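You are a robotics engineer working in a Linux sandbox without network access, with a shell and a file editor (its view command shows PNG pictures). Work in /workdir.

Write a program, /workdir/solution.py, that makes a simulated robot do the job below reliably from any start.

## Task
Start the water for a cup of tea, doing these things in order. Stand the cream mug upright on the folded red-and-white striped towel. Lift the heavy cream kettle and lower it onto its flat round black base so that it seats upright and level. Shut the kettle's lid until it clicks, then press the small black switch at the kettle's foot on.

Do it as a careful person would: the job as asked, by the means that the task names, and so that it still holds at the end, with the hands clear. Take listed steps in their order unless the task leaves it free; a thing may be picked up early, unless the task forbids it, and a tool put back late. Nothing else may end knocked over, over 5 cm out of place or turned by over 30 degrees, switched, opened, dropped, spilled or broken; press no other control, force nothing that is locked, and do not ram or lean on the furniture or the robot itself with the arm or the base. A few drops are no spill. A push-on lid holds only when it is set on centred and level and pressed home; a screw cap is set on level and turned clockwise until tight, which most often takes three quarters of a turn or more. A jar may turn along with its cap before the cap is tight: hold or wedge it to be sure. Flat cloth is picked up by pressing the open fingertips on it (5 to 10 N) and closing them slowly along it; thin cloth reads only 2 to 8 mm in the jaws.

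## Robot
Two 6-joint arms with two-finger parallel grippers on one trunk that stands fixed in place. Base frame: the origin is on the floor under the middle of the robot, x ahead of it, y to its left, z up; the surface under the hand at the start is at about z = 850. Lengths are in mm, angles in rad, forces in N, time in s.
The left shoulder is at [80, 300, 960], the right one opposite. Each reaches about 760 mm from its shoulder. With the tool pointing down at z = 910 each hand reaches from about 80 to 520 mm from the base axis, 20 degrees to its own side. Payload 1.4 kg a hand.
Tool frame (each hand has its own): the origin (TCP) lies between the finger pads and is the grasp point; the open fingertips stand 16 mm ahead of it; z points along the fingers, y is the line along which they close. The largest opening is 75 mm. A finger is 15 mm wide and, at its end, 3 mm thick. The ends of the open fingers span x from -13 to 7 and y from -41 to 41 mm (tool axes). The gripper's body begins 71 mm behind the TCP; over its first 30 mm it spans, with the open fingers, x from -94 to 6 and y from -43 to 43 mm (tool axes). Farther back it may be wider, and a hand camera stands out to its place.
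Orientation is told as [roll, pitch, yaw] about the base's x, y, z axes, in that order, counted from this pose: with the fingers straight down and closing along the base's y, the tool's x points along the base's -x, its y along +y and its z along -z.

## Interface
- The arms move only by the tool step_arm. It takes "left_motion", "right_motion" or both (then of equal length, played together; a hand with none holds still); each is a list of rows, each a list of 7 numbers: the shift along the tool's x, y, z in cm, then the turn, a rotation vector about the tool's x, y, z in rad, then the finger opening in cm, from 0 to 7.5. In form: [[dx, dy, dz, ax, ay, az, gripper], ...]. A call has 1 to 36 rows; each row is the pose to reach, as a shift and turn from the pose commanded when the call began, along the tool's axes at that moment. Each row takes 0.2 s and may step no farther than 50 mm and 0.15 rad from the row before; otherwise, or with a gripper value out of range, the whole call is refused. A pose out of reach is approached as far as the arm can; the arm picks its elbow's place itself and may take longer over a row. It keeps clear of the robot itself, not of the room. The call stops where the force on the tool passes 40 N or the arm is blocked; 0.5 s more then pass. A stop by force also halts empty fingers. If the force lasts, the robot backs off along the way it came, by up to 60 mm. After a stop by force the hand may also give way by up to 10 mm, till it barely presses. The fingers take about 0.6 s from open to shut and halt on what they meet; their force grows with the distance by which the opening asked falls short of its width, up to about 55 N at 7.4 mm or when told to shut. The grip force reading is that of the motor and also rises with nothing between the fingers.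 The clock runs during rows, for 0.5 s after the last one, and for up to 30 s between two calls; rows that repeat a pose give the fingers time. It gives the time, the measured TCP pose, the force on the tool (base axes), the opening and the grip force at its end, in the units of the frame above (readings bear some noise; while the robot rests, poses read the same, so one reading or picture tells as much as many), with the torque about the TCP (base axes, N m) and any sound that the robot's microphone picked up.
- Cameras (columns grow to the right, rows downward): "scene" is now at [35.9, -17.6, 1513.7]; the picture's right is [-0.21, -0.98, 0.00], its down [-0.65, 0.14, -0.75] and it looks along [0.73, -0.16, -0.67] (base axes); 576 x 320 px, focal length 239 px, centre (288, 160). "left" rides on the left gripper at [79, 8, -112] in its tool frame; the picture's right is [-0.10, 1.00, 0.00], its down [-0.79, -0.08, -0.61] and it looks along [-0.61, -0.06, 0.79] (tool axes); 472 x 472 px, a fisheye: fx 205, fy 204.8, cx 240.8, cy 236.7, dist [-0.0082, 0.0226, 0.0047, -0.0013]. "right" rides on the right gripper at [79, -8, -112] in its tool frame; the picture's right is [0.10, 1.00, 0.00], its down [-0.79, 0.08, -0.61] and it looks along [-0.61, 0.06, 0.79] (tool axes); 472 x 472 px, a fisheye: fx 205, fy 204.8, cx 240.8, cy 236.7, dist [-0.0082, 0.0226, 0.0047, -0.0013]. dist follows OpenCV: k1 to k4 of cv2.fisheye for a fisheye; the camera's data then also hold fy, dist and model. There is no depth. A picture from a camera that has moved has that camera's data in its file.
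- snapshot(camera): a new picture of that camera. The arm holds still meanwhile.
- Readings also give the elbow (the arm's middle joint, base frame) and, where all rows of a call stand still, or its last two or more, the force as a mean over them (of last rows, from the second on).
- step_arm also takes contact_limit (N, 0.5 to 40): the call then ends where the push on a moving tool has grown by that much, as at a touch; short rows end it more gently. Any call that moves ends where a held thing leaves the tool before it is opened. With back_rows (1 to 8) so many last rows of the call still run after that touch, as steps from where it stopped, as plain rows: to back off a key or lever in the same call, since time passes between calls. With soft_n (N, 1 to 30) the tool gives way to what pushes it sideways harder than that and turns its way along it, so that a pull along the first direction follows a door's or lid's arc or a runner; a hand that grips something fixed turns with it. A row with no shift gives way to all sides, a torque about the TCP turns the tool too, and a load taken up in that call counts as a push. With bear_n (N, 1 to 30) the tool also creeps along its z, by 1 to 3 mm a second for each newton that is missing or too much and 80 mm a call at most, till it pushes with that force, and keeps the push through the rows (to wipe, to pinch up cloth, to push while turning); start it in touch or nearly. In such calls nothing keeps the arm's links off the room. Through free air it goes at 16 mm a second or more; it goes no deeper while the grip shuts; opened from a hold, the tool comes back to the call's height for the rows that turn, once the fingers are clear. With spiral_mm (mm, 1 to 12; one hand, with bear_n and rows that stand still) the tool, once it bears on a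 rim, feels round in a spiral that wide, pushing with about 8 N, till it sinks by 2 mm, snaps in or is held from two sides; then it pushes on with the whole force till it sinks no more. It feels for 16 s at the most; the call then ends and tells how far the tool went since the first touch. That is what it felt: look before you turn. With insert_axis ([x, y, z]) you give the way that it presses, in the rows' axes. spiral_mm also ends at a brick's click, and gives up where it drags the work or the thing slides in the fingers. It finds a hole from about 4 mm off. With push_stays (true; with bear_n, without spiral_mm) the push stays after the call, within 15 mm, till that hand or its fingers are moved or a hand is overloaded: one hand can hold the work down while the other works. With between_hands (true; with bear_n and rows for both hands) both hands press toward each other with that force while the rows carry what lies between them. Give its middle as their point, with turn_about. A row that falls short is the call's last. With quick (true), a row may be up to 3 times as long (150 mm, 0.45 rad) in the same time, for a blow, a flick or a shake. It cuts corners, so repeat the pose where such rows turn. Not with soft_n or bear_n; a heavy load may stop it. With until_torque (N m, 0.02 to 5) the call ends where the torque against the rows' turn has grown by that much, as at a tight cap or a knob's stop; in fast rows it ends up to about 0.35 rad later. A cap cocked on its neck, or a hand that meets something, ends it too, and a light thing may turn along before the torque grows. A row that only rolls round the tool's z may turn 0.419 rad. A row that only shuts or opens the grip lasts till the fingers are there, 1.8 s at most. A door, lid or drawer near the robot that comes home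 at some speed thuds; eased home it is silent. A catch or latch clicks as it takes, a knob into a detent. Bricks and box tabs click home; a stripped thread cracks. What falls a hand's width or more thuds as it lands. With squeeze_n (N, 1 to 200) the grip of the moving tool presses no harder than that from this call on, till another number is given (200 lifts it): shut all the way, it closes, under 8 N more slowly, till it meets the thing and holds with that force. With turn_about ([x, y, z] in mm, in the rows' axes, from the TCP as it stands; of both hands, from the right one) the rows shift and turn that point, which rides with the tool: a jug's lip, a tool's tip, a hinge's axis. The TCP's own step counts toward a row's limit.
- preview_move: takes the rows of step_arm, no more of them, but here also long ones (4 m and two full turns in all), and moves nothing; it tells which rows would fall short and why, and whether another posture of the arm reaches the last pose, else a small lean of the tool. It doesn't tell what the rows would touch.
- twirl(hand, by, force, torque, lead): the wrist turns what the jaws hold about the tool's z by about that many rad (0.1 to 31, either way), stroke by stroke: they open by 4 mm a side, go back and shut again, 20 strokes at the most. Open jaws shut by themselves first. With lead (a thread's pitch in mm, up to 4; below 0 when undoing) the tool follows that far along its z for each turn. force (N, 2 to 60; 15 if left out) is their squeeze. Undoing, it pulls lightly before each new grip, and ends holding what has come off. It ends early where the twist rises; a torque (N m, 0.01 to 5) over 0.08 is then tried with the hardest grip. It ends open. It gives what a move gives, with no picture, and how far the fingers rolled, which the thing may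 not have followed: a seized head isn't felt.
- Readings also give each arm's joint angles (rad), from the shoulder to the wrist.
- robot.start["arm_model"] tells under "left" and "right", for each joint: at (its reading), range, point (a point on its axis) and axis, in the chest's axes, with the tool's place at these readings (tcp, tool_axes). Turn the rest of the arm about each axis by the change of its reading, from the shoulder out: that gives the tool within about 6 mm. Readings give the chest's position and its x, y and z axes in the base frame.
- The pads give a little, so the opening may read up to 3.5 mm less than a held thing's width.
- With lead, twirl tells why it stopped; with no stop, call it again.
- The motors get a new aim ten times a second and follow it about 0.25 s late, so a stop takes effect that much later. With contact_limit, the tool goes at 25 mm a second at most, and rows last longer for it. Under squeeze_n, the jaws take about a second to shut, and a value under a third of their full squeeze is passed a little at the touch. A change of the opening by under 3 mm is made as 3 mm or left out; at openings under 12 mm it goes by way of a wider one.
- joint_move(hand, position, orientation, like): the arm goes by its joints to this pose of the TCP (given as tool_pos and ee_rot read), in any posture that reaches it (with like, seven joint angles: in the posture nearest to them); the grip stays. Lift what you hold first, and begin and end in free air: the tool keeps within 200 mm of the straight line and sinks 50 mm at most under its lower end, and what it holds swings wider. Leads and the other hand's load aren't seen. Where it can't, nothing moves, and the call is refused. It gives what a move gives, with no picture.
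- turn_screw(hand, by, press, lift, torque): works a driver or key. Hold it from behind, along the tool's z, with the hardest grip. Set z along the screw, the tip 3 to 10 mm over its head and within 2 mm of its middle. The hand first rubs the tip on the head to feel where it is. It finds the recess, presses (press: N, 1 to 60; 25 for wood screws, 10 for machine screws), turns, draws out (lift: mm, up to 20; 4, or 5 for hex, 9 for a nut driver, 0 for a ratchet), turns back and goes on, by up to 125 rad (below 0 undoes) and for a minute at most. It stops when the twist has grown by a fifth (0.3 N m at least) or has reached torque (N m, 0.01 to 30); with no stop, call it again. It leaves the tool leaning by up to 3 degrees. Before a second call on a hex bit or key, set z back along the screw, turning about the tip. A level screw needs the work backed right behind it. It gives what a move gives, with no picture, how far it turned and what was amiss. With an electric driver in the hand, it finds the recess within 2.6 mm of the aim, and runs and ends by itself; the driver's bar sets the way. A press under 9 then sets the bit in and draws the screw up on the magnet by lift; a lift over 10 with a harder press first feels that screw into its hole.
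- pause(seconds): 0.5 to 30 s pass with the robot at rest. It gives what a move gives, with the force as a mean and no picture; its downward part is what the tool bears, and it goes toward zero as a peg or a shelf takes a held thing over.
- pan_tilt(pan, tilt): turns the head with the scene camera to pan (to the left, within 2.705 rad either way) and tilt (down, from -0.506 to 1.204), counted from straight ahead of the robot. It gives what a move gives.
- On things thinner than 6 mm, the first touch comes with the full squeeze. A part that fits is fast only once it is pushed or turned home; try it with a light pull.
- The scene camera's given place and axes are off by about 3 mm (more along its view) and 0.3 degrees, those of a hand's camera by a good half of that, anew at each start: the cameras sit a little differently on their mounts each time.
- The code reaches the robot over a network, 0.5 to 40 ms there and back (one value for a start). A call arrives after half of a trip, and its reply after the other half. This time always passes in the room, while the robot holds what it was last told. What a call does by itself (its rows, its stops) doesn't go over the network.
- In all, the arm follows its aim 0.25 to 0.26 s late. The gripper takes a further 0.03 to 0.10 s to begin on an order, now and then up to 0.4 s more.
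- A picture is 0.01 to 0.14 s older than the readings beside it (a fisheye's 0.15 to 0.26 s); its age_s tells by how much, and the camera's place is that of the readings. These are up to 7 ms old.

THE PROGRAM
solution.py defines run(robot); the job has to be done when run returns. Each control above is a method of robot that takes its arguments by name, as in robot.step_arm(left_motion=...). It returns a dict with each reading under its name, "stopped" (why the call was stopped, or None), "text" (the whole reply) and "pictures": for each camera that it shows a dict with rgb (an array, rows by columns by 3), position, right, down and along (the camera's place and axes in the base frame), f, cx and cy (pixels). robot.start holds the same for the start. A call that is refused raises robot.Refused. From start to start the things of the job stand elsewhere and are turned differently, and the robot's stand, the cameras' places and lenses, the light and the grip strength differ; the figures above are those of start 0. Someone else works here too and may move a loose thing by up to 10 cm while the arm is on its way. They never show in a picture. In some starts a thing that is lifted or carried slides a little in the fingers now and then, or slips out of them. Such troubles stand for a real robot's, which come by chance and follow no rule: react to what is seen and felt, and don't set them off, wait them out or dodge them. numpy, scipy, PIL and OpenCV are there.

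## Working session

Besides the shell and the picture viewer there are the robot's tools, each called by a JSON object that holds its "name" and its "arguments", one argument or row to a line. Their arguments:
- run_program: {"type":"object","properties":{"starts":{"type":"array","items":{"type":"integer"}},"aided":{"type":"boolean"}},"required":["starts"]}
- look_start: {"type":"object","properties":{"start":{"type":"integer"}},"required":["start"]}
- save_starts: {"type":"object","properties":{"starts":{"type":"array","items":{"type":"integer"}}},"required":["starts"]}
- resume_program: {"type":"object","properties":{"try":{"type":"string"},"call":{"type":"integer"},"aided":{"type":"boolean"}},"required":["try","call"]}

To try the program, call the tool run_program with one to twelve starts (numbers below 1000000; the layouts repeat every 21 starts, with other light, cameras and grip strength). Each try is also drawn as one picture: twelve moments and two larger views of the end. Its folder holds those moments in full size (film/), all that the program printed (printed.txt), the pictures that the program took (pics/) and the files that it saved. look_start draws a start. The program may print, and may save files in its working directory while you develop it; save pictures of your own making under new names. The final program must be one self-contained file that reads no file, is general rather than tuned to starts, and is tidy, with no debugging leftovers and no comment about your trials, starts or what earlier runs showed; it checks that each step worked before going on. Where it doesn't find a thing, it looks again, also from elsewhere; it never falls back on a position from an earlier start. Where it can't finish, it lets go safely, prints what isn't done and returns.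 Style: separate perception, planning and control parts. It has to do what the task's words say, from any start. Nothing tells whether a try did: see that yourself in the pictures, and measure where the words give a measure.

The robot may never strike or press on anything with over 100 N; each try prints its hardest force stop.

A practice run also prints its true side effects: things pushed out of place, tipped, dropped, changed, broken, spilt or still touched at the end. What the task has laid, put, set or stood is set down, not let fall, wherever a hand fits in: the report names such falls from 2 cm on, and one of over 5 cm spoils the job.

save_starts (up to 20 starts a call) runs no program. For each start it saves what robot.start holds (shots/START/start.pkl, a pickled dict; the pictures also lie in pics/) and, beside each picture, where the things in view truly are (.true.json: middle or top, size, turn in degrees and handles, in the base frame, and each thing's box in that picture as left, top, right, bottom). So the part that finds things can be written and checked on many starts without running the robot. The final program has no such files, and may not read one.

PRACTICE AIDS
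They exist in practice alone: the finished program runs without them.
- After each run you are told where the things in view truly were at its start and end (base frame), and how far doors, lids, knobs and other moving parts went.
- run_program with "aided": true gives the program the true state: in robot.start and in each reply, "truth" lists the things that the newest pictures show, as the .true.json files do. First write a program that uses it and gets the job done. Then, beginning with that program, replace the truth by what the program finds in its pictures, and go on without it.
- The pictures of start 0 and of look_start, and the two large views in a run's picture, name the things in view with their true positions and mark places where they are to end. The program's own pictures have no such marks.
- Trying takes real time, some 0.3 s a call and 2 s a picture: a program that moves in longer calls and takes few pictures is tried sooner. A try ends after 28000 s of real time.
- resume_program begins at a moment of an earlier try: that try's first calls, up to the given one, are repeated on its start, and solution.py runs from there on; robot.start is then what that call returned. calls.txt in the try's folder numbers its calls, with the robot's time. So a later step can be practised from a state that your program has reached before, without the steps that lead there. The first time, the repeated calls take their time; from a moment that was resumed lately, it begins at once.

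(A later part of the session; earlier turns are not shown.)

{"name": "run_program", "arguments": {
  "starts": [42,43,44,45,46,47,48,49,50,51,52,55],
  "aided": true
}}

```text
start 42: the program ran to its end; ended at 219 s after 139 calls; force stops 0; side effects: none; picture: runs/041_start42/film.png
truly, at the start (base frame, mm): mug middle [463.0, -151.0, 897.0], turned 106.0 degrees; folded tea towel middle [487.0, 132.0, 858.0], turned -137.0 degrees; kettle middle [669.0, -136.0, 948.0], turned -85.0 degrees; kettle base top [712.0, -389.0, 867.0], turned -175.0 degrees; kettle lid middle [672.0, -157.0, 1106.0], turned to 81.9 degrees (shut 0.0, open 82.0); kettle switch middle [575.0, -167.0, 872.0], turned to -0.0 degrees (shut 0.0, open 14.0); tasting bowl middle [467.0, 381.0, 878.0], turned 5.0 degrees; tasting bowl middle [456.0, 521.0, 878.0], turned 5.0 degrees; wooden spoon middle [540.0, -518.0, 858.0], turned -85.0 degrees; tasting counter fifth bay top drawer middle [547.0, 214.0, 706.0], slid to -0.0 (shut 0.0, open 336.0); kettle base middle [712.0, -389.0, 861.0], turned 95.0 degrees; tasting bowl middle [444.0, 660.0, 878.0], turned 5.0 degrees; tasting counter sixth door middle [460.0, -388.0, 461.0], turned to 0.0 degrees (shut 0.0, open 92.0); rice cooker heat dial middle [755.0, 322.0, 902.0], turned to 210.0 degrees (shut 210.0, open 0.0)
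truly, at the end (base frame, mm): mug middle [484.0, 141.0, 914.0], turned 117.0 degrees; folded tea towel middle [487.0, 132.0, 858.0], turned -137.0 degrees; kettle middle [702.0, -419.0, 964.0], turned -104.0 degrees; kettle lid middle [709.0, -392.0, 1065.0], turned to -0.0 degrees (shut 0.0, open 82.0); kettle switch middle [603.0, -419.0, 879.0], turned to 14.0 degrees (shut 0.0, open 14.0); tasting bowl middle [456.0, 521.0, 878.0], turned 5.0 degrees; tasting bowl middle [467.0, 381.0, 878.0], turned 5.0 degrees; tasting bowl middle [444.0, 660.0, 878.0], turned 5.0 degrees; wooden spoon middle [540.0, -518.0, 858.0], turned -85.0 degrees; tasting bowl middle [433.0, 800.0, 878.0], turned 5.0 degrees
truly, parts that move: kettle lid turns from 0 (shut) to 82 (open) degrees: 81.9 at the start, -0 to 81.9 on the way, -0 at the end; kettle switch turns from 0 (shut) to 14 (open) degrees: -0 at the start, -0 to 14 on the way, 14 at the end; tasting counter fifth bay top drawer slides from 0 (shut) to 336 (open) mm: -0 at the start, -0 to -0 on the way, -0 at the end; tasting counter sixth door turns from 0 (shut) to 92 (open) degrees: 0 at the start, 0 to 0 on the way, 0 at the end; rice cooker heat dial turns from 210 (shut) to 0 (open) degrees: 210 at the start, 210 to 210 on the way, 210 at the end; blender speed dial turns from 0 (shut) to 120 (open) degrees: 0 at the start, 0 to 0 on the way, 0 at the end
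Done: the mug stands on the towel; the kettle sits on its base; the lid is shut; the switch is on.
cpu 23s

start 43: the program ran to its end; ended at 379 s after 218 calls; force stops 0; side effects: none; picture: runs/041_start43/film.png
truly, at the start (base frame, mm): mug middle [511.0, -68.0, 897.0], turned -176.0 degrees; folded tea towel middle [528.0, 422.0, 858.0], turned -87.0 degrees; kettle middle [648.0, 189.0, 948.0], turned -163.0 degrees; kettle base top [712.0, -53.0, 867.0], turned 3.0 degrees; kettle lid middle [627.0, 182.0, 1106.0], turned to 81.9 degrees (shut 0.0, open 82.0); kettle switch middle [596.0, 274.0, 872.0], turned to -0.0 degrees (shut 0.0, open 14.0); tasting counter fifth bay top drawer middle [562.0, 238.0, 706.0], slid to -0.0 (shut 0.0, open 336.0); wooden spoon middle [536.0, -494.0, 858.0], turned -87.0 degrees; tasting bowl middle [471.0, 665.0, 878.0], turned 3.0 degrees; rice cooker heat dial middle [773.0, 340.0, 902.0], turned to 210.0 degrees (shut 210.0, open 0.0); kettle base middle [712.0, -53.0, 861.0], turned -87.0 degrees; tasting counter fifth bay middle drawer middle [555.0, 237.0, 501.0], slid to 0.0 (shut 0.0, open 336.0); tasting counter sixth door middle [460.0, -362.0, 461.0], turned to 0.0 degrees (shut 0.0, open 92.0)
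truly, at the end (base frame, mm): mug middle [520.0, 392.0, 914.0], turned -127.0 degrees; folded tea towel middle [528.0, 422.0, 858.0], turned -87.0 degrees; kettle middle [712.0, -86.0, 964.0], turned -89.0 degrees; kettle lid middle [712.0, -58.0, 1065.0], turned to -0.0 degrees (shut 0.0, open 82.0); kettle switch middle [617.0, -110.0, 879.0], turned to 14.0 degrees (shut 0.0, open 14.0); tasting bowl middle [471.0, 665.0, 878.0], turned 3.0 degrees; wooden spoon middle [536.0, -494.0, 858.0], turned -87.0 degrees; tasting bowl middle [463.0, 805.0, 878.0], turned 3.0 degrees
truly, parts that move: kettle lid turns from 0 (shut) to 82 (open) degrees: 81.9 at the start, -0 to 82 on the way, -0 at the end; kettle switch turns from 0 (shut) to 14 (open) degrees: -0 at the start, -0 to 14 on the way, 14 at the end; tasting counter fifth bay top drawer slides from 0 (shut) to 336 (open) mm: -0 at the start, -0 to -0 on the way, -0 at the end; rice cooker heat dial turns from 210 (shut) to 0 (open) degrees: 210 at the start, 210 to 210 on the way, 210 at the end; tasting counter fifth bay middle drawer slides from 0 (shut) to 336 (open) mm: 0 at the start, 0 to 0 on the way, 0 at the end; tasting counter sixth door turns from 0 (shut) to 92 (open) degrees: 0 at the start, 0 to 0 on the way, 0 at the end; blender speed dial turns from 0 (shut) to 120 (open) degrees: 0 at the start, 0 to 0 on the way, 0 at the end; food steamer heat dial turns from 210 (shut) to 0 (open) degrees: 210 at the start, 210 to 210 on the way, 210 at the end
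Trouble before the mug stands on the towel: the mug has slid in the fingers.
Done: the mug stands on the towel; the kettle sits on its base; the lid is shut; the switch is on.
cpu 35s

start 44: the program ran to its end; ended at 328 s after 193 calls; force stops 0; side effects: none; picture: runs/041_start44/film.png
truly, at the start (base frame, mm): mug middle [470.0, -107.0, 897.0], turned 81.0 degrees; folded tea towel middle [527.0, 173.0, 858.0], turned -34.0 degrees; kettle middle [723.0, -54.0, 948.0], turned -94.0 degrees; kettle base top [625.0, -341.0, 867.0], turned -7.0 degrees; kettle lid middle [722.0, -76.0, 1106.0], turned to 81.9 degrees (shut 0.0, open 82.0); kettle switch middle [625.0, -71.0, 872.0], turned to -0.0 degrees (shut 0.0, open 14.0); tasting bowl middle [475.0, 480.0, 878.0], turned -3.0 degrees; kettle base middle [625.0, -341.0, 861.0], turned -97.0 degrees; wooden spoon middle [477.0, -541.0, 858.0], turned -93.0 degrees; tasting counter fifth bay top drawer middle [581.0, 184.0, 706.0], slid to -0.0 (shut 0.0, open 336.0); tasting bowl middle [482.0, 620.0, 878.0], turned -3.0 degrees; rice cooker heat dial middle [801.0, 263.0, 902.0], turned to 210.0 degrees (shut 210.0, open 0.0); tasting counter sixth door middle [415.0, -402.0, 461.0], turned to 0.0 degrees (shut 0.0, open 92.0); tasting counter fifth bay middle drawer middle [573.0, 184.0, 501.0], slid to 0.0 (shut 0.0, open 336.0); saucepan middle [830.0, -419.0, 899.0], turned -93.0 degrees; saucepan lid middle [834.0, -336.0, 965.0], turned -93.0 degrees
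truly, at the end (base frame, mm): mug middle [522.0, 182.0, 914.0], turned 116.0 degrees; folded tea towel middle [528.0, 173.0, 858.0], turned -34.0 degrees; kettle middle [616.0, -371.0, 964.0], turned -103.0 degrees; kettle lid middle [623.0, -344.0, 1065.0], turned to -0.0 degrees (shut 0.0, open 82.0); kettle switch middle [517.0, -372.0, 879.0], turned to 14.0 degrees (shut 0.0, open 14.0); tasting bowl middle [475.0, 480.0, 878.0], turned -3.0 degrees; wooden spoon middle [477.0, -541.0, 858.0], turned -93.0 degrees; tasting bowl middle [482.0, 620.0, 878.0], turned -3.0 degrees; tasting bowl middle [489.0, 760.0, 878.0], turned -3.0 degrees; kettle base middle [625.0, -341.0, 861.0], turned -97.0 degrees
truly, parts that move: kettle lid turns from 0 (shut) to 82 (open) degrees: 81.9 at the start, -0 to 81.9 on the way, -0 at the end; kettle switch turns from 0 (shut) to 14 (open) degrees: -0 at the start, -0 to 14 on the way, 14 at the end; tasting counter fifth bay top drawer slides from 0 (shut) to 336 (open) mm: -0 at the start, -0 to -0 on the way, -0 at the end; rice cooker heat dial turns from 210 (shut) to 0 (open) degrees: 210 at the start, 210 to 210 on the way, 210 at the end; tasting counter sixth door turns from 0 (shut) to 92 (open) degrees: 0 at the start, 0 to 0 on the way, 0 at the end; tasting counter fifth bay middle drawer slides from 0 (shut) to 336 (open) mm: 0 at the start, 0 to 0 on the way, 0 at the end; blender speed dial turns from 0 (shut) to 120 (open) degrees: 0 at the start, 0 to 0 on the way, 0 at the end
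Trouble before the mug stands on the towel: the left hand's camera doesn't show the mug where it was.
Done: the mug stands on the towel; the kettle sits on its base; the lid is shut; the switch is on.
cpu 38s

start 45: the program ran to its end; ended at 349 s after 196 calls; force stops 0; side effects: none; picture: runs/041_start45/film.png
truly, at the start (base frame, mm): mug middle [461.0, -155.0, 897.0], turned -117.0 degrees; folded tea towel middle [622.0, 268.0, 858.0], turned 53.0 degrees; kettle middle [677.0, 8.0, 948.0], turned -176.0 degrees; kettle base top [682.0, -352.0, 867.0], turned -108.0 degrees; kettle lid middle [656.0, 6.0, 1106.0], turned to 81.9 degrees (shut 0.0, open 82.0); kettle switch middle [648.0, 103.0, 872.0], turned to -0.0 degrees (shut 0.0, open 14.0); tasting bowl middle [573.0, 510.0, 878.0], turned -6.0 degrees; kettle base middle [682.0, -352.0, 861.0], turned 162.0 degrees; wooden spoon middle [468.0, -572.0, 858.0], turned -96.0 degrees; tasting counter fifth bay top drawer middle [605.0, 147.0, 706.0], slid to -0.0 (shut 0.0, open 336.0); tasting bowl middle [587.0, 649.0, 878.0], turned -6.0 degrees; rice cooker heat dial middle [829.0, 217.0, 902.0], turned to 210.0 degrees (shut 210.0, open 0.0); tasting counter sixth door middle [413.0, -430.0, 461.0], turned to 0.0 degrees (shut 0.0, open 92.0)
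truly, at the end (base frame, mm): mug middle [627.0, 257.0, 914.0], turned -72.0 degrees; folded tea towel middle [623.0, 268.0, 858.0], turned 53.0 degrees; kettle middle [674.0, -382.0, 964.0], turned -105.0 degrees; kettle lid middle [682.0, -355.0, 1065.0], turned to -0.0 degrees (shut 0.0, open 82.0); kettle switch middle [576.0, -381.0, 879.0], turned to 14.0 degrees (shut 0.0, open 14.0); wooden spoon middle [463.0, -572.0, 858.0], turned -91.0 degrees; tasting bowl middle [573.0, 510.0, 878.0], turned -6.0 degrees; tasting bowl middle [587.0, 649.0, 878.0], turned -6.0 degrees
truly, parts that move: kettle lid turns from 0 (shut) to 82 (open) degrees: 81.9 at the start, -0 to 81.9 on the way, -0 at the end; kettle switch turns from 0 (shut) to 14 (open) degrees: -0 at the start, -0 to 14 on the way, 14 at the end; tasting counter fifth bay top drawer slides from 0 (shut) to 336 (open) mm: -0 at the start, -0 to -0 on the way, -0 at the end; rice cooker heat dial turns from 210 (shut) to 0 (open) degrees: 210 at the start, 210 to 210 on the way, 210 at the end; tasting counter sixth door turns from 0 (shut) to 92 (open) degrees: 0 at the start, 0 to 0 on the way, 0 at the end; blender speed dial turns from 0 (shut) to 120 (open) degrees: 0 at the start, 0 to 0 on the way, 0 at the end; food steamer heat dial turns from 210 (shut) to 0 (open) degrees: 210 at the start, 210 to 210 on the way, 210 at the end
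Trouble before the mug stands on the towel: the left hand's camera doesn't show the mug where it was.
Done: the mug stands on the towel; the kettle sits on its base; the lid is shut; the switch is on.
cpu 37s

start 46: the program ran to its end; ended at 241 s after 148 calls; force stops 0; side effects: none; picture: runs/041_start46/film.png
truly, at the start (base frame, mm): mug middle [453.0, 159.0, 897.0], turned 81.0 degrees; folded tea towel middle [518.0, 453.0, 858.0], turned -75.0 degrees; kettle middle [647.0, 175.0, 948.0], turned -83.0 degrees; kettle base top [664.0, -83.0, 867.0], turned 104.0 degrees; kettle lid middle [650.0, 153.0, 1106.0], turned to 81.9 degrees (shut 0.0, open 82.0); kettle switch middle [554.0, 139.0, 872.0], turned to -0.0 degrees (shut 0.0, open 14.0); tasting counter fifth bay top drawer middle [538.0, 294.0, 706.0], slid to -0.0 (shut 0.0, open 336.0); wooden spoon middle [560.0, -438.0, 858.0], turned -83.0 degrees; kettle base middle [664.0, -83.0, 861.0], turned 14.0 degrees; tasting bowl middle [424.0, 683.0, 878.0], turned 7.0 degrees; tasting counter fifth bay middle drawer middle [531.0, 293.0, 501.0], slid to 0.0 (shut 0.0, open 336.0); tasting counter sixth door middle [475.0, -311.0, 461.0], turned to 0.0 degrees (shut 0.0, open 92.0)
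truly, at the end (base frame, mm): mug middle [512.0, 466.0, 914.0], turned 114.0 degrees; folded tea towel middle [518.0, 453.0, 858.0], turned -75.0 degrees; kettle middle [644.0, -102.0, 964.0], turned -134.0 degrees; kettle lid middle [664.0, -82.0, 1065.0], turned to -0.0 degrees (shut 0.0, open 82.0); kettle switch middle [559.0, -53.0, 879.0], turned to 14.0 degrees (shut 0.0, open 14.0); tasting bowl middle [424.0, 683.0, 878.0], turned 7.0 degrees; wooden spoon middle [560.0, -438.0, 858.0], turned -83.0 degrees
truly, parts that move: kettle lid turns from 0 (shut) to 82 (open) degrees: 81.9 at the start, -0 to 82 on the way, -0 at the end; kettle switch turns from 0 (shut) to 14 (open) degrees: -0 at the start, -0 to 14 on the way, 14 at the end; tasting counter fifth bay top drawer slides from 0 (shut) to 336 (open) mm: -0 at the start, -0 to -0 on the way, -0 at the end; tasting counter fifth bay middle drawer slides from 0 (shut) to 336 (open) mm: 0 at the start, 0 to 0 on the way, 0 at the end; tasting counter sixth door turns from 0 (shut) to 92 (open) degrees: 0 at the start, 0 to 0 on the way, 0 at the end; rice cooker heat dial turns from 210 (shut) to 0 (open) degrees: 210 at the start, 210 to 210 on the way, 210 at the end; blender speed dial turns from 0 (shut) to 120 (open) degrees: 0 at the start, 0 to 0 on the way, 0 at the end
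Done: the mug stands on the towel; the kettle sits on its base; the lid is shut; the switch is on.
cpu 24s

start 47: the program ran to its end; ended at 306 s after 183 calls; force stops 0; side effects: none; picture: runs/041_start47/film.png
truly, at the start (base frame, mm): mug middle [496.0, -100.0, 897.0], turned 78.0 degrees; folded tea towel middle [571.0, 411.0, 858.0], turned -84.0 degrees; kettle middle [626.0, 149.0, 948.0], turned -72.0 degrees; kettle base top [697.0, -123.0, 867.0], turned 0.0 degrees; kettle lid middle [633.0, 129.0, 1106.0], turned to 81.9 degrees (shut 0.0, open 82.0); kettle switch middle [542.0, 96.0, 872.0], turned to -0.0 degrees (shut 0.0, open 14.0); tasting counter fifth bay top drawer middle [562.0, 180.0, 706.0], slid to -0.0 (shut 0.0, open 336.0); wooden spoon middle [498.0, -549.0, 858.0], turned -90.0 degrees; tasting bowl middle [494.0, 606.0, 878.0], turned 0.0 degrees; kettle base middle [697.0, -123.0, 861.0], turned -90.0 degrees; rice cooker heat dial middle [778.0, 272.0, 902.0], turned to 210.0 degrees (shut 210.0, open 0.0); tasting counter fifth bay middle drawer middle [555.0, 180.0, 501.0], slid to 0.0 (shut 0.0, open 336.0); tasting counter sixth door middle [429.0, -414.0, 461.0], turned to 0.0 degrees (shut 0.0, open 92.0)
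truly, at the end (base frame, mm): mug middle [562.0, 406.0, 914.0], turned 131.0 degrees; folded tea towel middle [571.0, 411.0, 858.0], turned -84.0 degrees; kettle middle [702.0, -156.0, 964.0], turned -88.0 degrees; kettle lid middle [701.0, -128.0, 1065.0], turned to -0.0 degrees (shut 0.0, open 82.0); kettle switch middle [607.0, -182.0, 879.0], turned to 14.0 degrees (shut 0.0, open 14.0); tasting bowl middle [494.0, 606.0, 878.0], turned 0.0 degrees; wooden spoon middle [498.0, -549.0, 858.0], turned -90.0 degrees; tasting bowl middle [494.0, 746.0, 878.0], turned 0.0 degrees
truly, parts that move: kettle lid turns from 0 (shut) to 82 (open) degrees: 81.9 at the start, -0 to 81.9 on the way, -0 at the end; kettle switch turns from 0 (shut) to 14 (open) degrees: -0 at the start, -0 to 14 on the way, 14 at the end; tasting counter fifth bay top drawer slides from 0 (shut) to 336 (open) mm: -0 at the start, -0 to -0 on the way, -0 at the end; rice cooker heat dial turns from 210 (shut) to 0 (open) degrees: 210 at the start, 210 to 210 on the way, 210 at the end; tasting counter fifth bay middle drawer slides from 0 (shut) to 336 (open) mm: 0 at the start, 0 to 0 on the way, 0 at the end; tasting counter sixth door turns from 0 (shut) to 92 (open) degrees: 0 at the start, 0 to 0 on the way, 0 at the end; food steamer heat dial turns from 210 (shut) to 0 (open) degrees: 210 at the start, 210 to 210 on the way, 210 at the end; blender speed dial turns from 0 (shut) to 120 (open) degrees: 0 at the start, 0 to 0 on the way, 0 at the end
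Done: the mug stands on the towel; the kettle sits on its base; the lid is shut; the switch is on.
cpu 28s

start 48: the program ran to its end; ended at 215 s after 133 calls; force stops 0; side effects: none; picture: runs/041_start48/film.png
truly, at the start (base frame, mm): mug middle [449.0, -142.0, 897.0], turned -80.0 degrees; folded tea towel middle [486.0, 157.0, 858.0], turned -166.0 degrees; kettle middle [631.0, -100.0, 948.0], turned -89.0 degrees; kettle base top [634.0, -412.0, 867.0], turned 174.0 degrees; kettle lid middle [632.0, -121.0, 1106.0], turned to 81.9 degrees (shut 0.0, open 82.0); kettle switch middle [535.0, -125.0, 872.0], turned to -0.0 degrees (shut 0.0, open 14.0); tasting bowl middle [465.0, 430.0, 878.0], turned 1.0 degrees; tasting counter fifth bay top drawer middle [534.0, 201.0, 706.0], slid to -0.0 (shut 0.0, open 336.0); wooden spoon middle [476.0, -529.0, 858.0], turned -89.0 degrees; kettle base middle [634.0, -412.0, 861.0], turned 84.0 degrees; tasting bowl middle [463.0, 570.0, 878.0], turned 1.0 degrees; rice cooker heat dial middle [749.0, 294.0, 902.0], turned to 210.0 degrees (shut 210.0, open 0.0); tasting counter fifth bay middle drawer middle [527.0, 201.0, 501.0], slid to 0.0 (shut 0.0, open 336.0); tasting bowl middle [462.0, 710.0, 878.0], turned 1.0 degrees; tasting counter sixth door middle [405.0, -394.0, 461.0], turned to 0.0 degrees (shut 0.0, open 92.0)
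truly, at the end (base frame, mm): mug middle [493.0, 135.0, 914.0], turned -44.0 degrees; folded tea towel middle [486.0, 157.0, 858.0], turned -166.0 degrees; kettle middle [621.0, -439.0, 964.0], turned -119.0 degrees; kettle lid middle [635.0, -415.0, 1065.0], turned to -0.0 degrees (shut 0.0, open 82.0); kettle switch middle [526.0, -413.0, 879.0], turned to 14.0 degrees (shut 0.0, open 14.0); tasting bowl middle [465.0, 430.0, 878.0], turned 1.0 degrees; tasting bowl middle [463.0, 570.0, 878.0], turned 1.0 degrees; wooden spoon middle [476.0, -529.0, 858.0], turned -89.0 degrees; tasting bowl middle [462.0, 710.0, 878.0], turned 1.0 degrees; kettle base middle [634.0, -412.0, 861.0], turned 84.0 degrees
truly, parts that move: kettle lid turns from 0 (shut) to 82 (open) degrees: 81.9 at the start, -0 to 82 on the way, -0 at the end; kettle switch turns from 0 (shut) to 14 (open) degrees: -0 at the start, -0 to 14 on the way, 14 at the end; tasting counter fifth bay top drawer slides from 0 (shut) to 336 (open) mm: -0 at the start, -0 to -0 on the way, -0 at the end; rice cooker heat dial turns from 210 (shut) to 0 (open) degrees: 210 at the start, 210 to 210 on the way, 210 at the end; tasting counter fifth bay middle drawer slides from 0 (shut) to 336 (open) mm: 0 at the start, 0 to 0 on the way, 0 at the end; tasting counter sixth door turns from 0 (shut) to 92 (open) degrees: 0 at the start, 0 to 0 on the way, 0 at the end; blender speed dial turns from 0 (shut) to 120 (open) degrees: 0 at the start, 0 to 0 on the way, 0 at the end
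Done: the mug stands on the towel; the kettle sits on its base; the lid is shut; the switch is on.
cpu 22s

start 49: the program ran to its end; ended at 312 s after 189 calls; force stops 0; side effects: none; picture: runs/041_start49/film.png
truly, at the start (base frame, mm): mug middle [425.0, -243.0, 897.0], turned 144.0 degrees; folded tea towel middle [594.0, 156.0, 858.0], turned 155.0 degrees; kettle middle [707.0, -105.0, 948.0], turned -101.0 degrees; kettle base top [654.0, -416.0, 867.0], turned -2.0 degrees; kettle lid middle [703.0, -127.0, 1106.0], turned to 81.9 degrees (shut 0.0, open 82.0); kettle switch middle [607.0, -110.0, 872.0], turned to -0.0 degrees (shut 0.0, open 14.0); tasting bowl middle [503.0, 355.0, 878.0], turned -3.0 degrees; kettle base middle [654.0, -416.0, 861.0], turned -92.0 degrees; tasting bowl middle [510.0, 495.0, 878.0], turned -3.0 degrees; tasting counter fifth bay top drawer middle [559.0, 152.0, 706.0], slid to -0.0 (shut 0.0, open 336.0); wooden spoon middle [455.0, -573.0, 858.0], turned -93.0 degrees; tasting bowl middle [517.0, 634.0, 878.0], turned -3.0 degrees; blender speed dial middle [879.0, -265.0, 935.0], turned to 0.0 degrees (shut 0.0, open 120.0); rice cooker heat dial middle [780.0, 231.0, 902.0], turned to 210.0 degrees (shut 210.0, open 0.0); saucepan lid middle [861.0, -461.0, 965.0], turned -93.0 degrees; saucepan middle [857.0, -544.0, 899.0], turned -93.0 degrees
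truly, at the end (base frame, mm): mug middle [556.0, 161.0, 914.0], turned -180.0 degrees; folded tea towel middle [594.0, 156.0, 858.0], turned 155.0 degrees; kettle middle [649.0, -450.0, 964.0], turned -105.0 degrees; kettle lid middle [656.0, -423.0, 1065.0], turned to -0.0 degrees (shut 0.0, open 82.0); kettle switch middle [550.0, -447.0, 879.0], turned to 14.0 degrees (shut 0.0, open 14.0); wooden spoon middle [455.0, -573.0, 858.0], turned -93.0 degrees; tasting bowl middle [510.0, 495.0, 878.0], turned -3.0 degrees; tasting bowl middle [517.0, 634.0, 878.0], turned -3.0 degrees; tasting bowl middle [503.0, 355.0, 878.0], turned -3.0 degrees; tasting bowl middle [525.0, 774.0, 878.0], turned -3.0 degrees; kettle base middle [654.0, -416.0, 861.0], turned -92.0 degrees
truly, parts that move: kettle lid turns from 0 (shut) to 82 (open) degrees: 81.9 at the start, -0 to 82 on the way, -0 at the end; kettle switch turns from 0 (shut) to 14 (open) degrees: -0 at the start, -0 to 14 on the way, 14 at the end; tasting counter fifth bay top drawer slides from 0 (shut) to 336 (open) mm: -0 at the start, -0 to -0 on the way, -0 at the end; blender speed dial turns from 0 (shut) to 120 (open) degrees: 0 at the start, 0 to 0 on the way, 0 at the end; rice cooker heat dial turns from 210 (shut) to 0 (open) degrees: 210 at the start, 210 to 210 on the way, 210 at the end; tasting counter fifth bay middle drawer slides from 0 (shut) to 336 (open) mm: 0 at the start, 0 to 0 on the way, 0 at the end
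Done: the mug stands on the towel; the kettle sits on its base; the lid is shut; the switch is on.
cpu 31s

start 50: the program ran to its end; ended at 278 s after 166 calls; force stops 1, the hardest at 40 N; side effects: none; picture: runs/041_start50/film.png
truly, at the start (base frame, mm): mug middle [445.0, -119.0, 897.0], turned 88.0 degrees; folded tea towel middle [496.0, 279.0, 858.0], turned 155.0 degrees; kettle middle [696.0, -19.0, 948.0], turned -75.0 degrees; kettle base top [621.0, -294.0, 867.0], turned -93.0 degrees; kettle lid middle [702.0, -39.0, 1106.0], turned to 81.9 degrees (shut 0.0, open 82.0); kettle switch middle [609.0, -67.0, 872.0], turned to -0.0 degrees (shut 0.0, open 14.0); wooden spoon middle [487.0, -390.0, 858.0], turned -89.0 degrees; kettle base middle [621.0, -294.0, 861.0], turned 177.0 degrees; tasting counter fifth bay top drawer middle [534.0, 341.0, 706.0], slid to -0.0 (shut 0.0, open 336.0); tasting bowl middle [463.0, 529.0, 878.0], turned 1.0 degrees; rice cooker heat dial middle [748.0, 437.0, 902.0], turned to 210.0 degrees (shut 210.0, open 0.0); tasting counter fifth bay middle drawer middle [527.0, 341.0, 501.0], slid to 0.0 (shut 0.0, open 336.0); tasting counter sixth door middle [414.0, -256.0, 461.0], turned to 0.0 degrees (shut 0.0, open 92.0)
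truly, at the end (base frame, mm): mug middle [484.0, 295.0, 914.0], turned 114.0 degrees; folded tea towel middle [496.0, 279.0, 858.0], turned 155.0 degrees; kettle middle [616.0, -326.0, 964.0], turned -104.0 degrees; kettle lid middle [624.0, -299.0, 1065.0], turned to -0.0 degrees (shut 0.0, open 82.0); kettle switch middle [518.0, -325.0, 879.0], turned to 14.0 degrees (shut 0.0, open 14.0); tasting bowl middle [463.0, 529.0, 878.0], turned 1.0 degrees; tasting bowl middle [459.0, 669.0, 878.0], turned 1.0 degrees; wooden spoon middle [487.0, -390.0, 858.0], turned -89.0 degrees; tasting bowl middle [456.0, 809.0, 878.0], turned 1.0 degrees
truly, parts that move: kettle lid turns from 0 (shut) to 82 (open) degrees: 81.9 at the start, -0 to 81.9 on the way, -0 at the end; kettle switch turns from 0 (shut) to 14 (open) degrees: -0 at the start, -0 to 14 on the way, 14 at the end; tasting counter fifth bay top drawer slides from 0 (shut) to 336 (open) mm: -0 at the start, -0 to -0 on the way, -0 at the end; rice cooker heat dial turns from 210 (shut) to 0 (open) degrees: 210 at the start, 210 to 210 on the way, 210 at the end; tasting counter fifth bay middle drawer slides from 0 (shut) to 336 (open) mm: 0 at the start, 0 to 0 on the way, 0 at the end; tasting counter sixth door turns from 0 (shut) to 92 (open) degrees: 0 at the start, 0 to 0 on the way, 0 at the end; blender speed dial turns from 0 (shut) to 120 (open) degrees: 0 at the start, 0 to 0 on the way, 0 at the end
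Done: the mug stands on the towel; the kettle sits on its base; the lid is shut; the switch is on.
cpu 30s

start 51: the program ran to its end; ended at 338 s after 197 calls; force stops 0; side effects: none; picture: runs/041_start51/film.png
truly, at the start (base frame, mm): mug middle [492.0, -174.0, 897.0], turned 164.0 degrees; folded tea towel middle [512.0, 369.0, 858.0], turned 133.0 degrees; kettle middle [649.0, 88.0, 948.0], turned -94.0 degrees; kettle base top [674.0, -132.0, 867.0], turned 0.0 degrees; kettle lid middle [648.0, 66.0, 1106.0], turned to 81.9 degrees (shut 0.0, open 82.0); kettle switch middle [551.0, 71.0, 872.0], turned to -0.0 degrees (shut 0.0, open 14.0); tasting counter fifth bay top drawer middle [540.0, 181.0, 706.0], slid to -0.0 (shut 0.0, open 336.0); wooden spoon middle [474.0, -548.0, 858.0], turned -90.0 degrees; tasting bowl middle [474.0, 598.0, 878.0], turned 0.0 degrees; kettle base middle [674.0, -132.0, 861.0], turned -90.0 degrees; rice cooker heat dial middle [757.0, 272.0, 902.0], turned to 210.0 degrees (shut 210.0, open 0.0); tasting counter fifth bay middle drawer middle [533.0, 181.0, 501.0], slid to 0.0 (shut 0.0, open 336.0); tasting counter sixth door middle [405.0, -412.0, 461.0], turned to 0.0 degrees (shut 0.0, open 92.0); tasting bowl middle [474.0, 738.0, 878.0], turned 0.0 degrees
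truly, at the end (base frame, mm): mug middle [502.0, 355.0, 914.0], turned -152.0 degrees; folded tea towel middle [512.0, 369.0, 858.0], turned 133.0 degrees; kettle middle [676.0, -164.0, 964.0], turned -90.0 degrees; kettle lid middle [676.0, -136.0, 1065.0], turned to -0.0 degrees (shut 0.0, open 82.0); kettle switch middle [581.0, -188.0, 879.0], turned to 14.0 degrees (shut 0.0, open 14.0); tasting bowl middle [474.0, 598.0, 878.0], turned 0.0 degrees; wooden spoon middle [474.0, -548.0, 858.0], turned -90.0 degrees; tasting bowl middle [474.0, 738.0, 878.0], turned 0.0 degrees
truly, parts that move: kettle lid turns from 0 (shut) to 82 (open) degrees: 81.9 at the start, -0 to 82 on the way, -0 at the end; kettle switch turns from 0 (shut) to 14 (open) degrees: -0 at the start, -0 to 14 on the way, 14 at the end; tasting counter fifth bay top drawer slides from 0 (shut) to 336 (open) mm: -0 at the start, -0 to -0 on the way, -0 at the end; rice cooker heat dial turns from 210 (shut) to 0 (open) degrees: 210 at the start, 210 to 210 on the way, 210 at the end; tasting counter fifth bay middle drawer slides from 0 (shut) to 336 (open) mm: 0 at the start, 0 to 0 on the way, 0 at the end; tasting counter sixth door turns from 0 (shut) to 92 (open) degrees: 0 at the start, 0 to 0 on the way, 0 at the end; blender speed dial turns from 0 (shut) to 120 (open) degrees: 0 at the start, 0 to 0 on the way, 0 at the end
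Done: the mug stands on the towel; the kettle sits on its base; the lid is shut; the switch is on.
cpu 32s

start 52: the program ran to its end; ended at 334 s after 196 calls; force stops 0; side effects: none; picture: runs/041_start52/film.png
truly, at the start (base frame, mm): mug middle [577.0, -208.0, 897.0], turned -82.0 degrees; folded tea towel middle [569.0, 328.0, 858.0], turned 73.0 degrees; kettle middle [714.0, 43.0, 948.0], turned -161.0 degrees; kettle base top [785.0, -155.0, 867.0], turned 6.0 degrees; kettle lid middle [694.0, 35.0, 1106.0], turned to 81.9 degrees (shut 0.0, open 82.0); kettle switch middle [660.0, 126.0, 872.0], turned to -0.0 degrees (shut 0.0, open 14.0); tasting bowl middle [515.0, 552.0, 878.0], turned 6.0 degrees; tasting counter fifth bay top drawer middle [617.0, 189.0, 706.0], slid to -0.0 (shut 0.0, open 336.0); wooden spoon middle [623.0, -543.0, 858.0], turned -84.0 degrees; tasting bowl middle [501.0, 691.0, 878.0], turned 6.0 degrees; kettle base middle [785.0, -155.0, 861.0], turned -84.0 degrees; rice cooker heat dial middle [824.0, 301.0, 902.0], turned to 210.0 degrees (shut 210.0, open 0.0)
truly, at the end (base frame, mm): mug middle [580.0, 309.0, 914.0], turned -45.0 degrees; folded tea towel middle [569.0, 328.0, 858.0], turned 73.0 degrees; kettle middle [776.0, -187.0, 964.0], turned -105.0 degrees; kettle base top [785.0, -155.0, 867.0], turned 6.0 degrees; kettle lid middle [784.0, -160.0, 1065.0], turned to -0.0 degrees (shut 0.0, open 82.0); kettle switch middle [678.0, -186.0, 879.0], turned to 14.0 degrees (shut 0.0, open 14.0); tasting bowl middle [515.0, 552.0, 878.0], turned 6.0 degrees; tasting bowl middle [501.0, 691.0, 878.0], turned 6.0 degrees; wooden spoon middle [623.0, -543.0, 858.0], turned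 -84.0 degrees; tasting bowl middle [487.0, 830.0, 878.0], turned 6.0 degrees
truly, parts that move: kettle lid turns from 0 (shut) to 82 (open) degrees: 81.9 at the start, -0 to 82 on the way, -0 at the end; kettle switch turns from 0 (shut) to 14 (open) degrees: -0 at the start, -0 to 14 on the way, 14 at the end; tasting counter fifth bay top drawer slides from 0 (shut) to 336 (open) mm: -0 at the start, -0 to -0 on the way, -0 at the end; rice cooker heat dial turns from 210 (shut) to 0 (open) degrees: 210 at the start, 210 to 210 on the way, 210 at the end; blender speed dial turns from 0 (shut) to 120 (open) degrees: 0 at the start, 0 to 0 on the way, 0 at the end
Done: the mug stands on the towel; the kettle sits on its base; the lid is shut; the switch is on.
cpu 33s

start 55: the program ran to its end; ended at 375 s after 218 calls; force stops 0; side effects: none; picture: runs/041_start55/film.png
truly, at the start (base frame, mm): mug middle [465.0, -225.0, 897.0], turned -46.0 degrees; folded tea towel middle [585.0, 334.0, 858.0], turned -133.0 degrees; kettle middle [578.0, 72.0, 948.0], turned 168.0 degrees; kettle base top [695.0, -185.0, 867.0], turned -4.0 degrees; kettle lid middle [556.0, 76.0, 1106.0], turned to 81.9 degrees (shut 0.0, open 82.0); kettle switch middle [574.0, 171.0, 872.0], turned to -0.0 degrees (shut 0.0, open 14.0); tasting bowl middle [543.0, 557.0, 878.0], turned -4.0 degrees; tasting counter fifth bay top drawer middle [583.0, 153.0, 706.0], slid to -0.0 (shut 0.0, open 336.0); wooden spoon middle [470.0, -570.0, 858.0], turned -94.0 degrees; kettle base middle [695.0, -185.0, 861.0], turned -94.0 degrees; rice cooker heat dial middle [805.0, 230.0, 902.0], turned to 210.0 degrees (shut 210.0, open 0.0); tasting bowl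 middle [552.0, 696.0, 878.0], turned -4.0 degrees; tasting counter fifth bay middle drawer middle [576.0, 154.0, 501.0], slid to 0.0 (shut 0.0, open 336.0)
truly, at the end (base frame, mm): mug middle [596.0, 327.0, 914.0], turned -7.0 degrees; folded tea towel middle [585.0, 334.0, 858.0], turned -133.0 degrees; kettle middle [697.0, -218.0, 964.0], turned -90.0 degrees; kettle base top [695.0, -185.0, 867.0], turned -4.0 degrees; kettle lid middle [697.0, -190.0, 1065.0], turned to -0.0 degrees (shut 0.0, open 82.0); kettle switch middle [601.0, -242.0, 879.0], turned to 14.0 degrees (shut 0.0, open 14.0); wooden spoon middle [470.0, -570.0, 858.0], turned -94.0 degrees; tasting bowl middle [543.0, 557.0, 878.0], turned -4.0 degrees; tasting bowl middle [552.0, 696.0, 878.0], turned -4.0 degrees
truly, parts that move: kettle lid turns from 0 (shut) to 82 (open) degrees: 81.9 at the start, -0 to 82 on the way, -0 at the end; kettle switch turns from 0 (shut) to 14 (open) degrees: -0 at the start, -0 to 14 on the way, 14 at the end; tasting counter fifth bay top drawer slides from 0 (shut) to 336 (open) mm: -0 at the start, -0 to -0 on the way, -0 at the end; rice cooker heat dial turns from 210 (shut) to 0 (open) degrees: 210 at the start, 210 to 210 on the way, 210 at the end; tasting counter fifth bay middle drawer slides from 0 (shut) to 336 (open) mm: 0 at the start, 0 to 0 on the way, 0 at the end; blender speed dial turns from 0 (shut) to 120 (open) degrees: 0 at the start, 0 to 0 on the way, 0 at the end
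Done: the mug stands on the towel; the kettle sits on its base; the lid is shut; the switch is on.
cpu 37s
```

```bash
cd /workdir && ls && wc -l src/* && cat mk.sh && ls runs 2>/dev/null | tail -20; ls dev
```

```text
__pycache__
dev
mk.sh
pics
runs
shots
solution.py
src
start0
view
   23 src/00_head.py
  109 src/10_geometry.py
  280 src/20_shapes.py
  206 src/30_picture.py
  198 src/35_finding.py
   95 src/40_arm.py
  315 src/45_plans.py
  177 src/50_control.py
  120 src/55_view.py
  393 src/60_job.py
 1916 total
#!/bin/sh
cd /workdir; if [ "$1" = final ]; then cat src/*.py > solution.py; else cat src/*.py dev/spy.py > solution.py; fi; python3 -m py_compile solution.py
039_start10
039_start27
039_start4
039_start7
040_start10
040_start22
040_start36
040_start37
041_start42
041_start43
041_start44
041_start45
041_start46
041_start47
041_start48
041_start49
041_start50
041_start51
041_start52
041_start55
allplans.sh
base.py
ctl0.py
e1.py
e10.py
e11.py
e12.py
e13.py
e2.py
e3.py
e4.py
e5.py
e6.py
e7.py
e8.py
e9.py
ed.py
fit0.py
kin.py
lag.py
lib.py
mkresume.py
mont.py
ortho.py
plan.py
rect.py
res.py
shape.pkl
spy.py
stiff.py
sups.py
t_arm.py
t_find.py
t_fit.py
t_lag.py
t_lay.py
t_lean.py
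t_nudge.py
t_plan.py
table.py
tr.py
v.py
x_block.py
x_miss.py
x_miss2.py
x_res.py
x_slip.py
```

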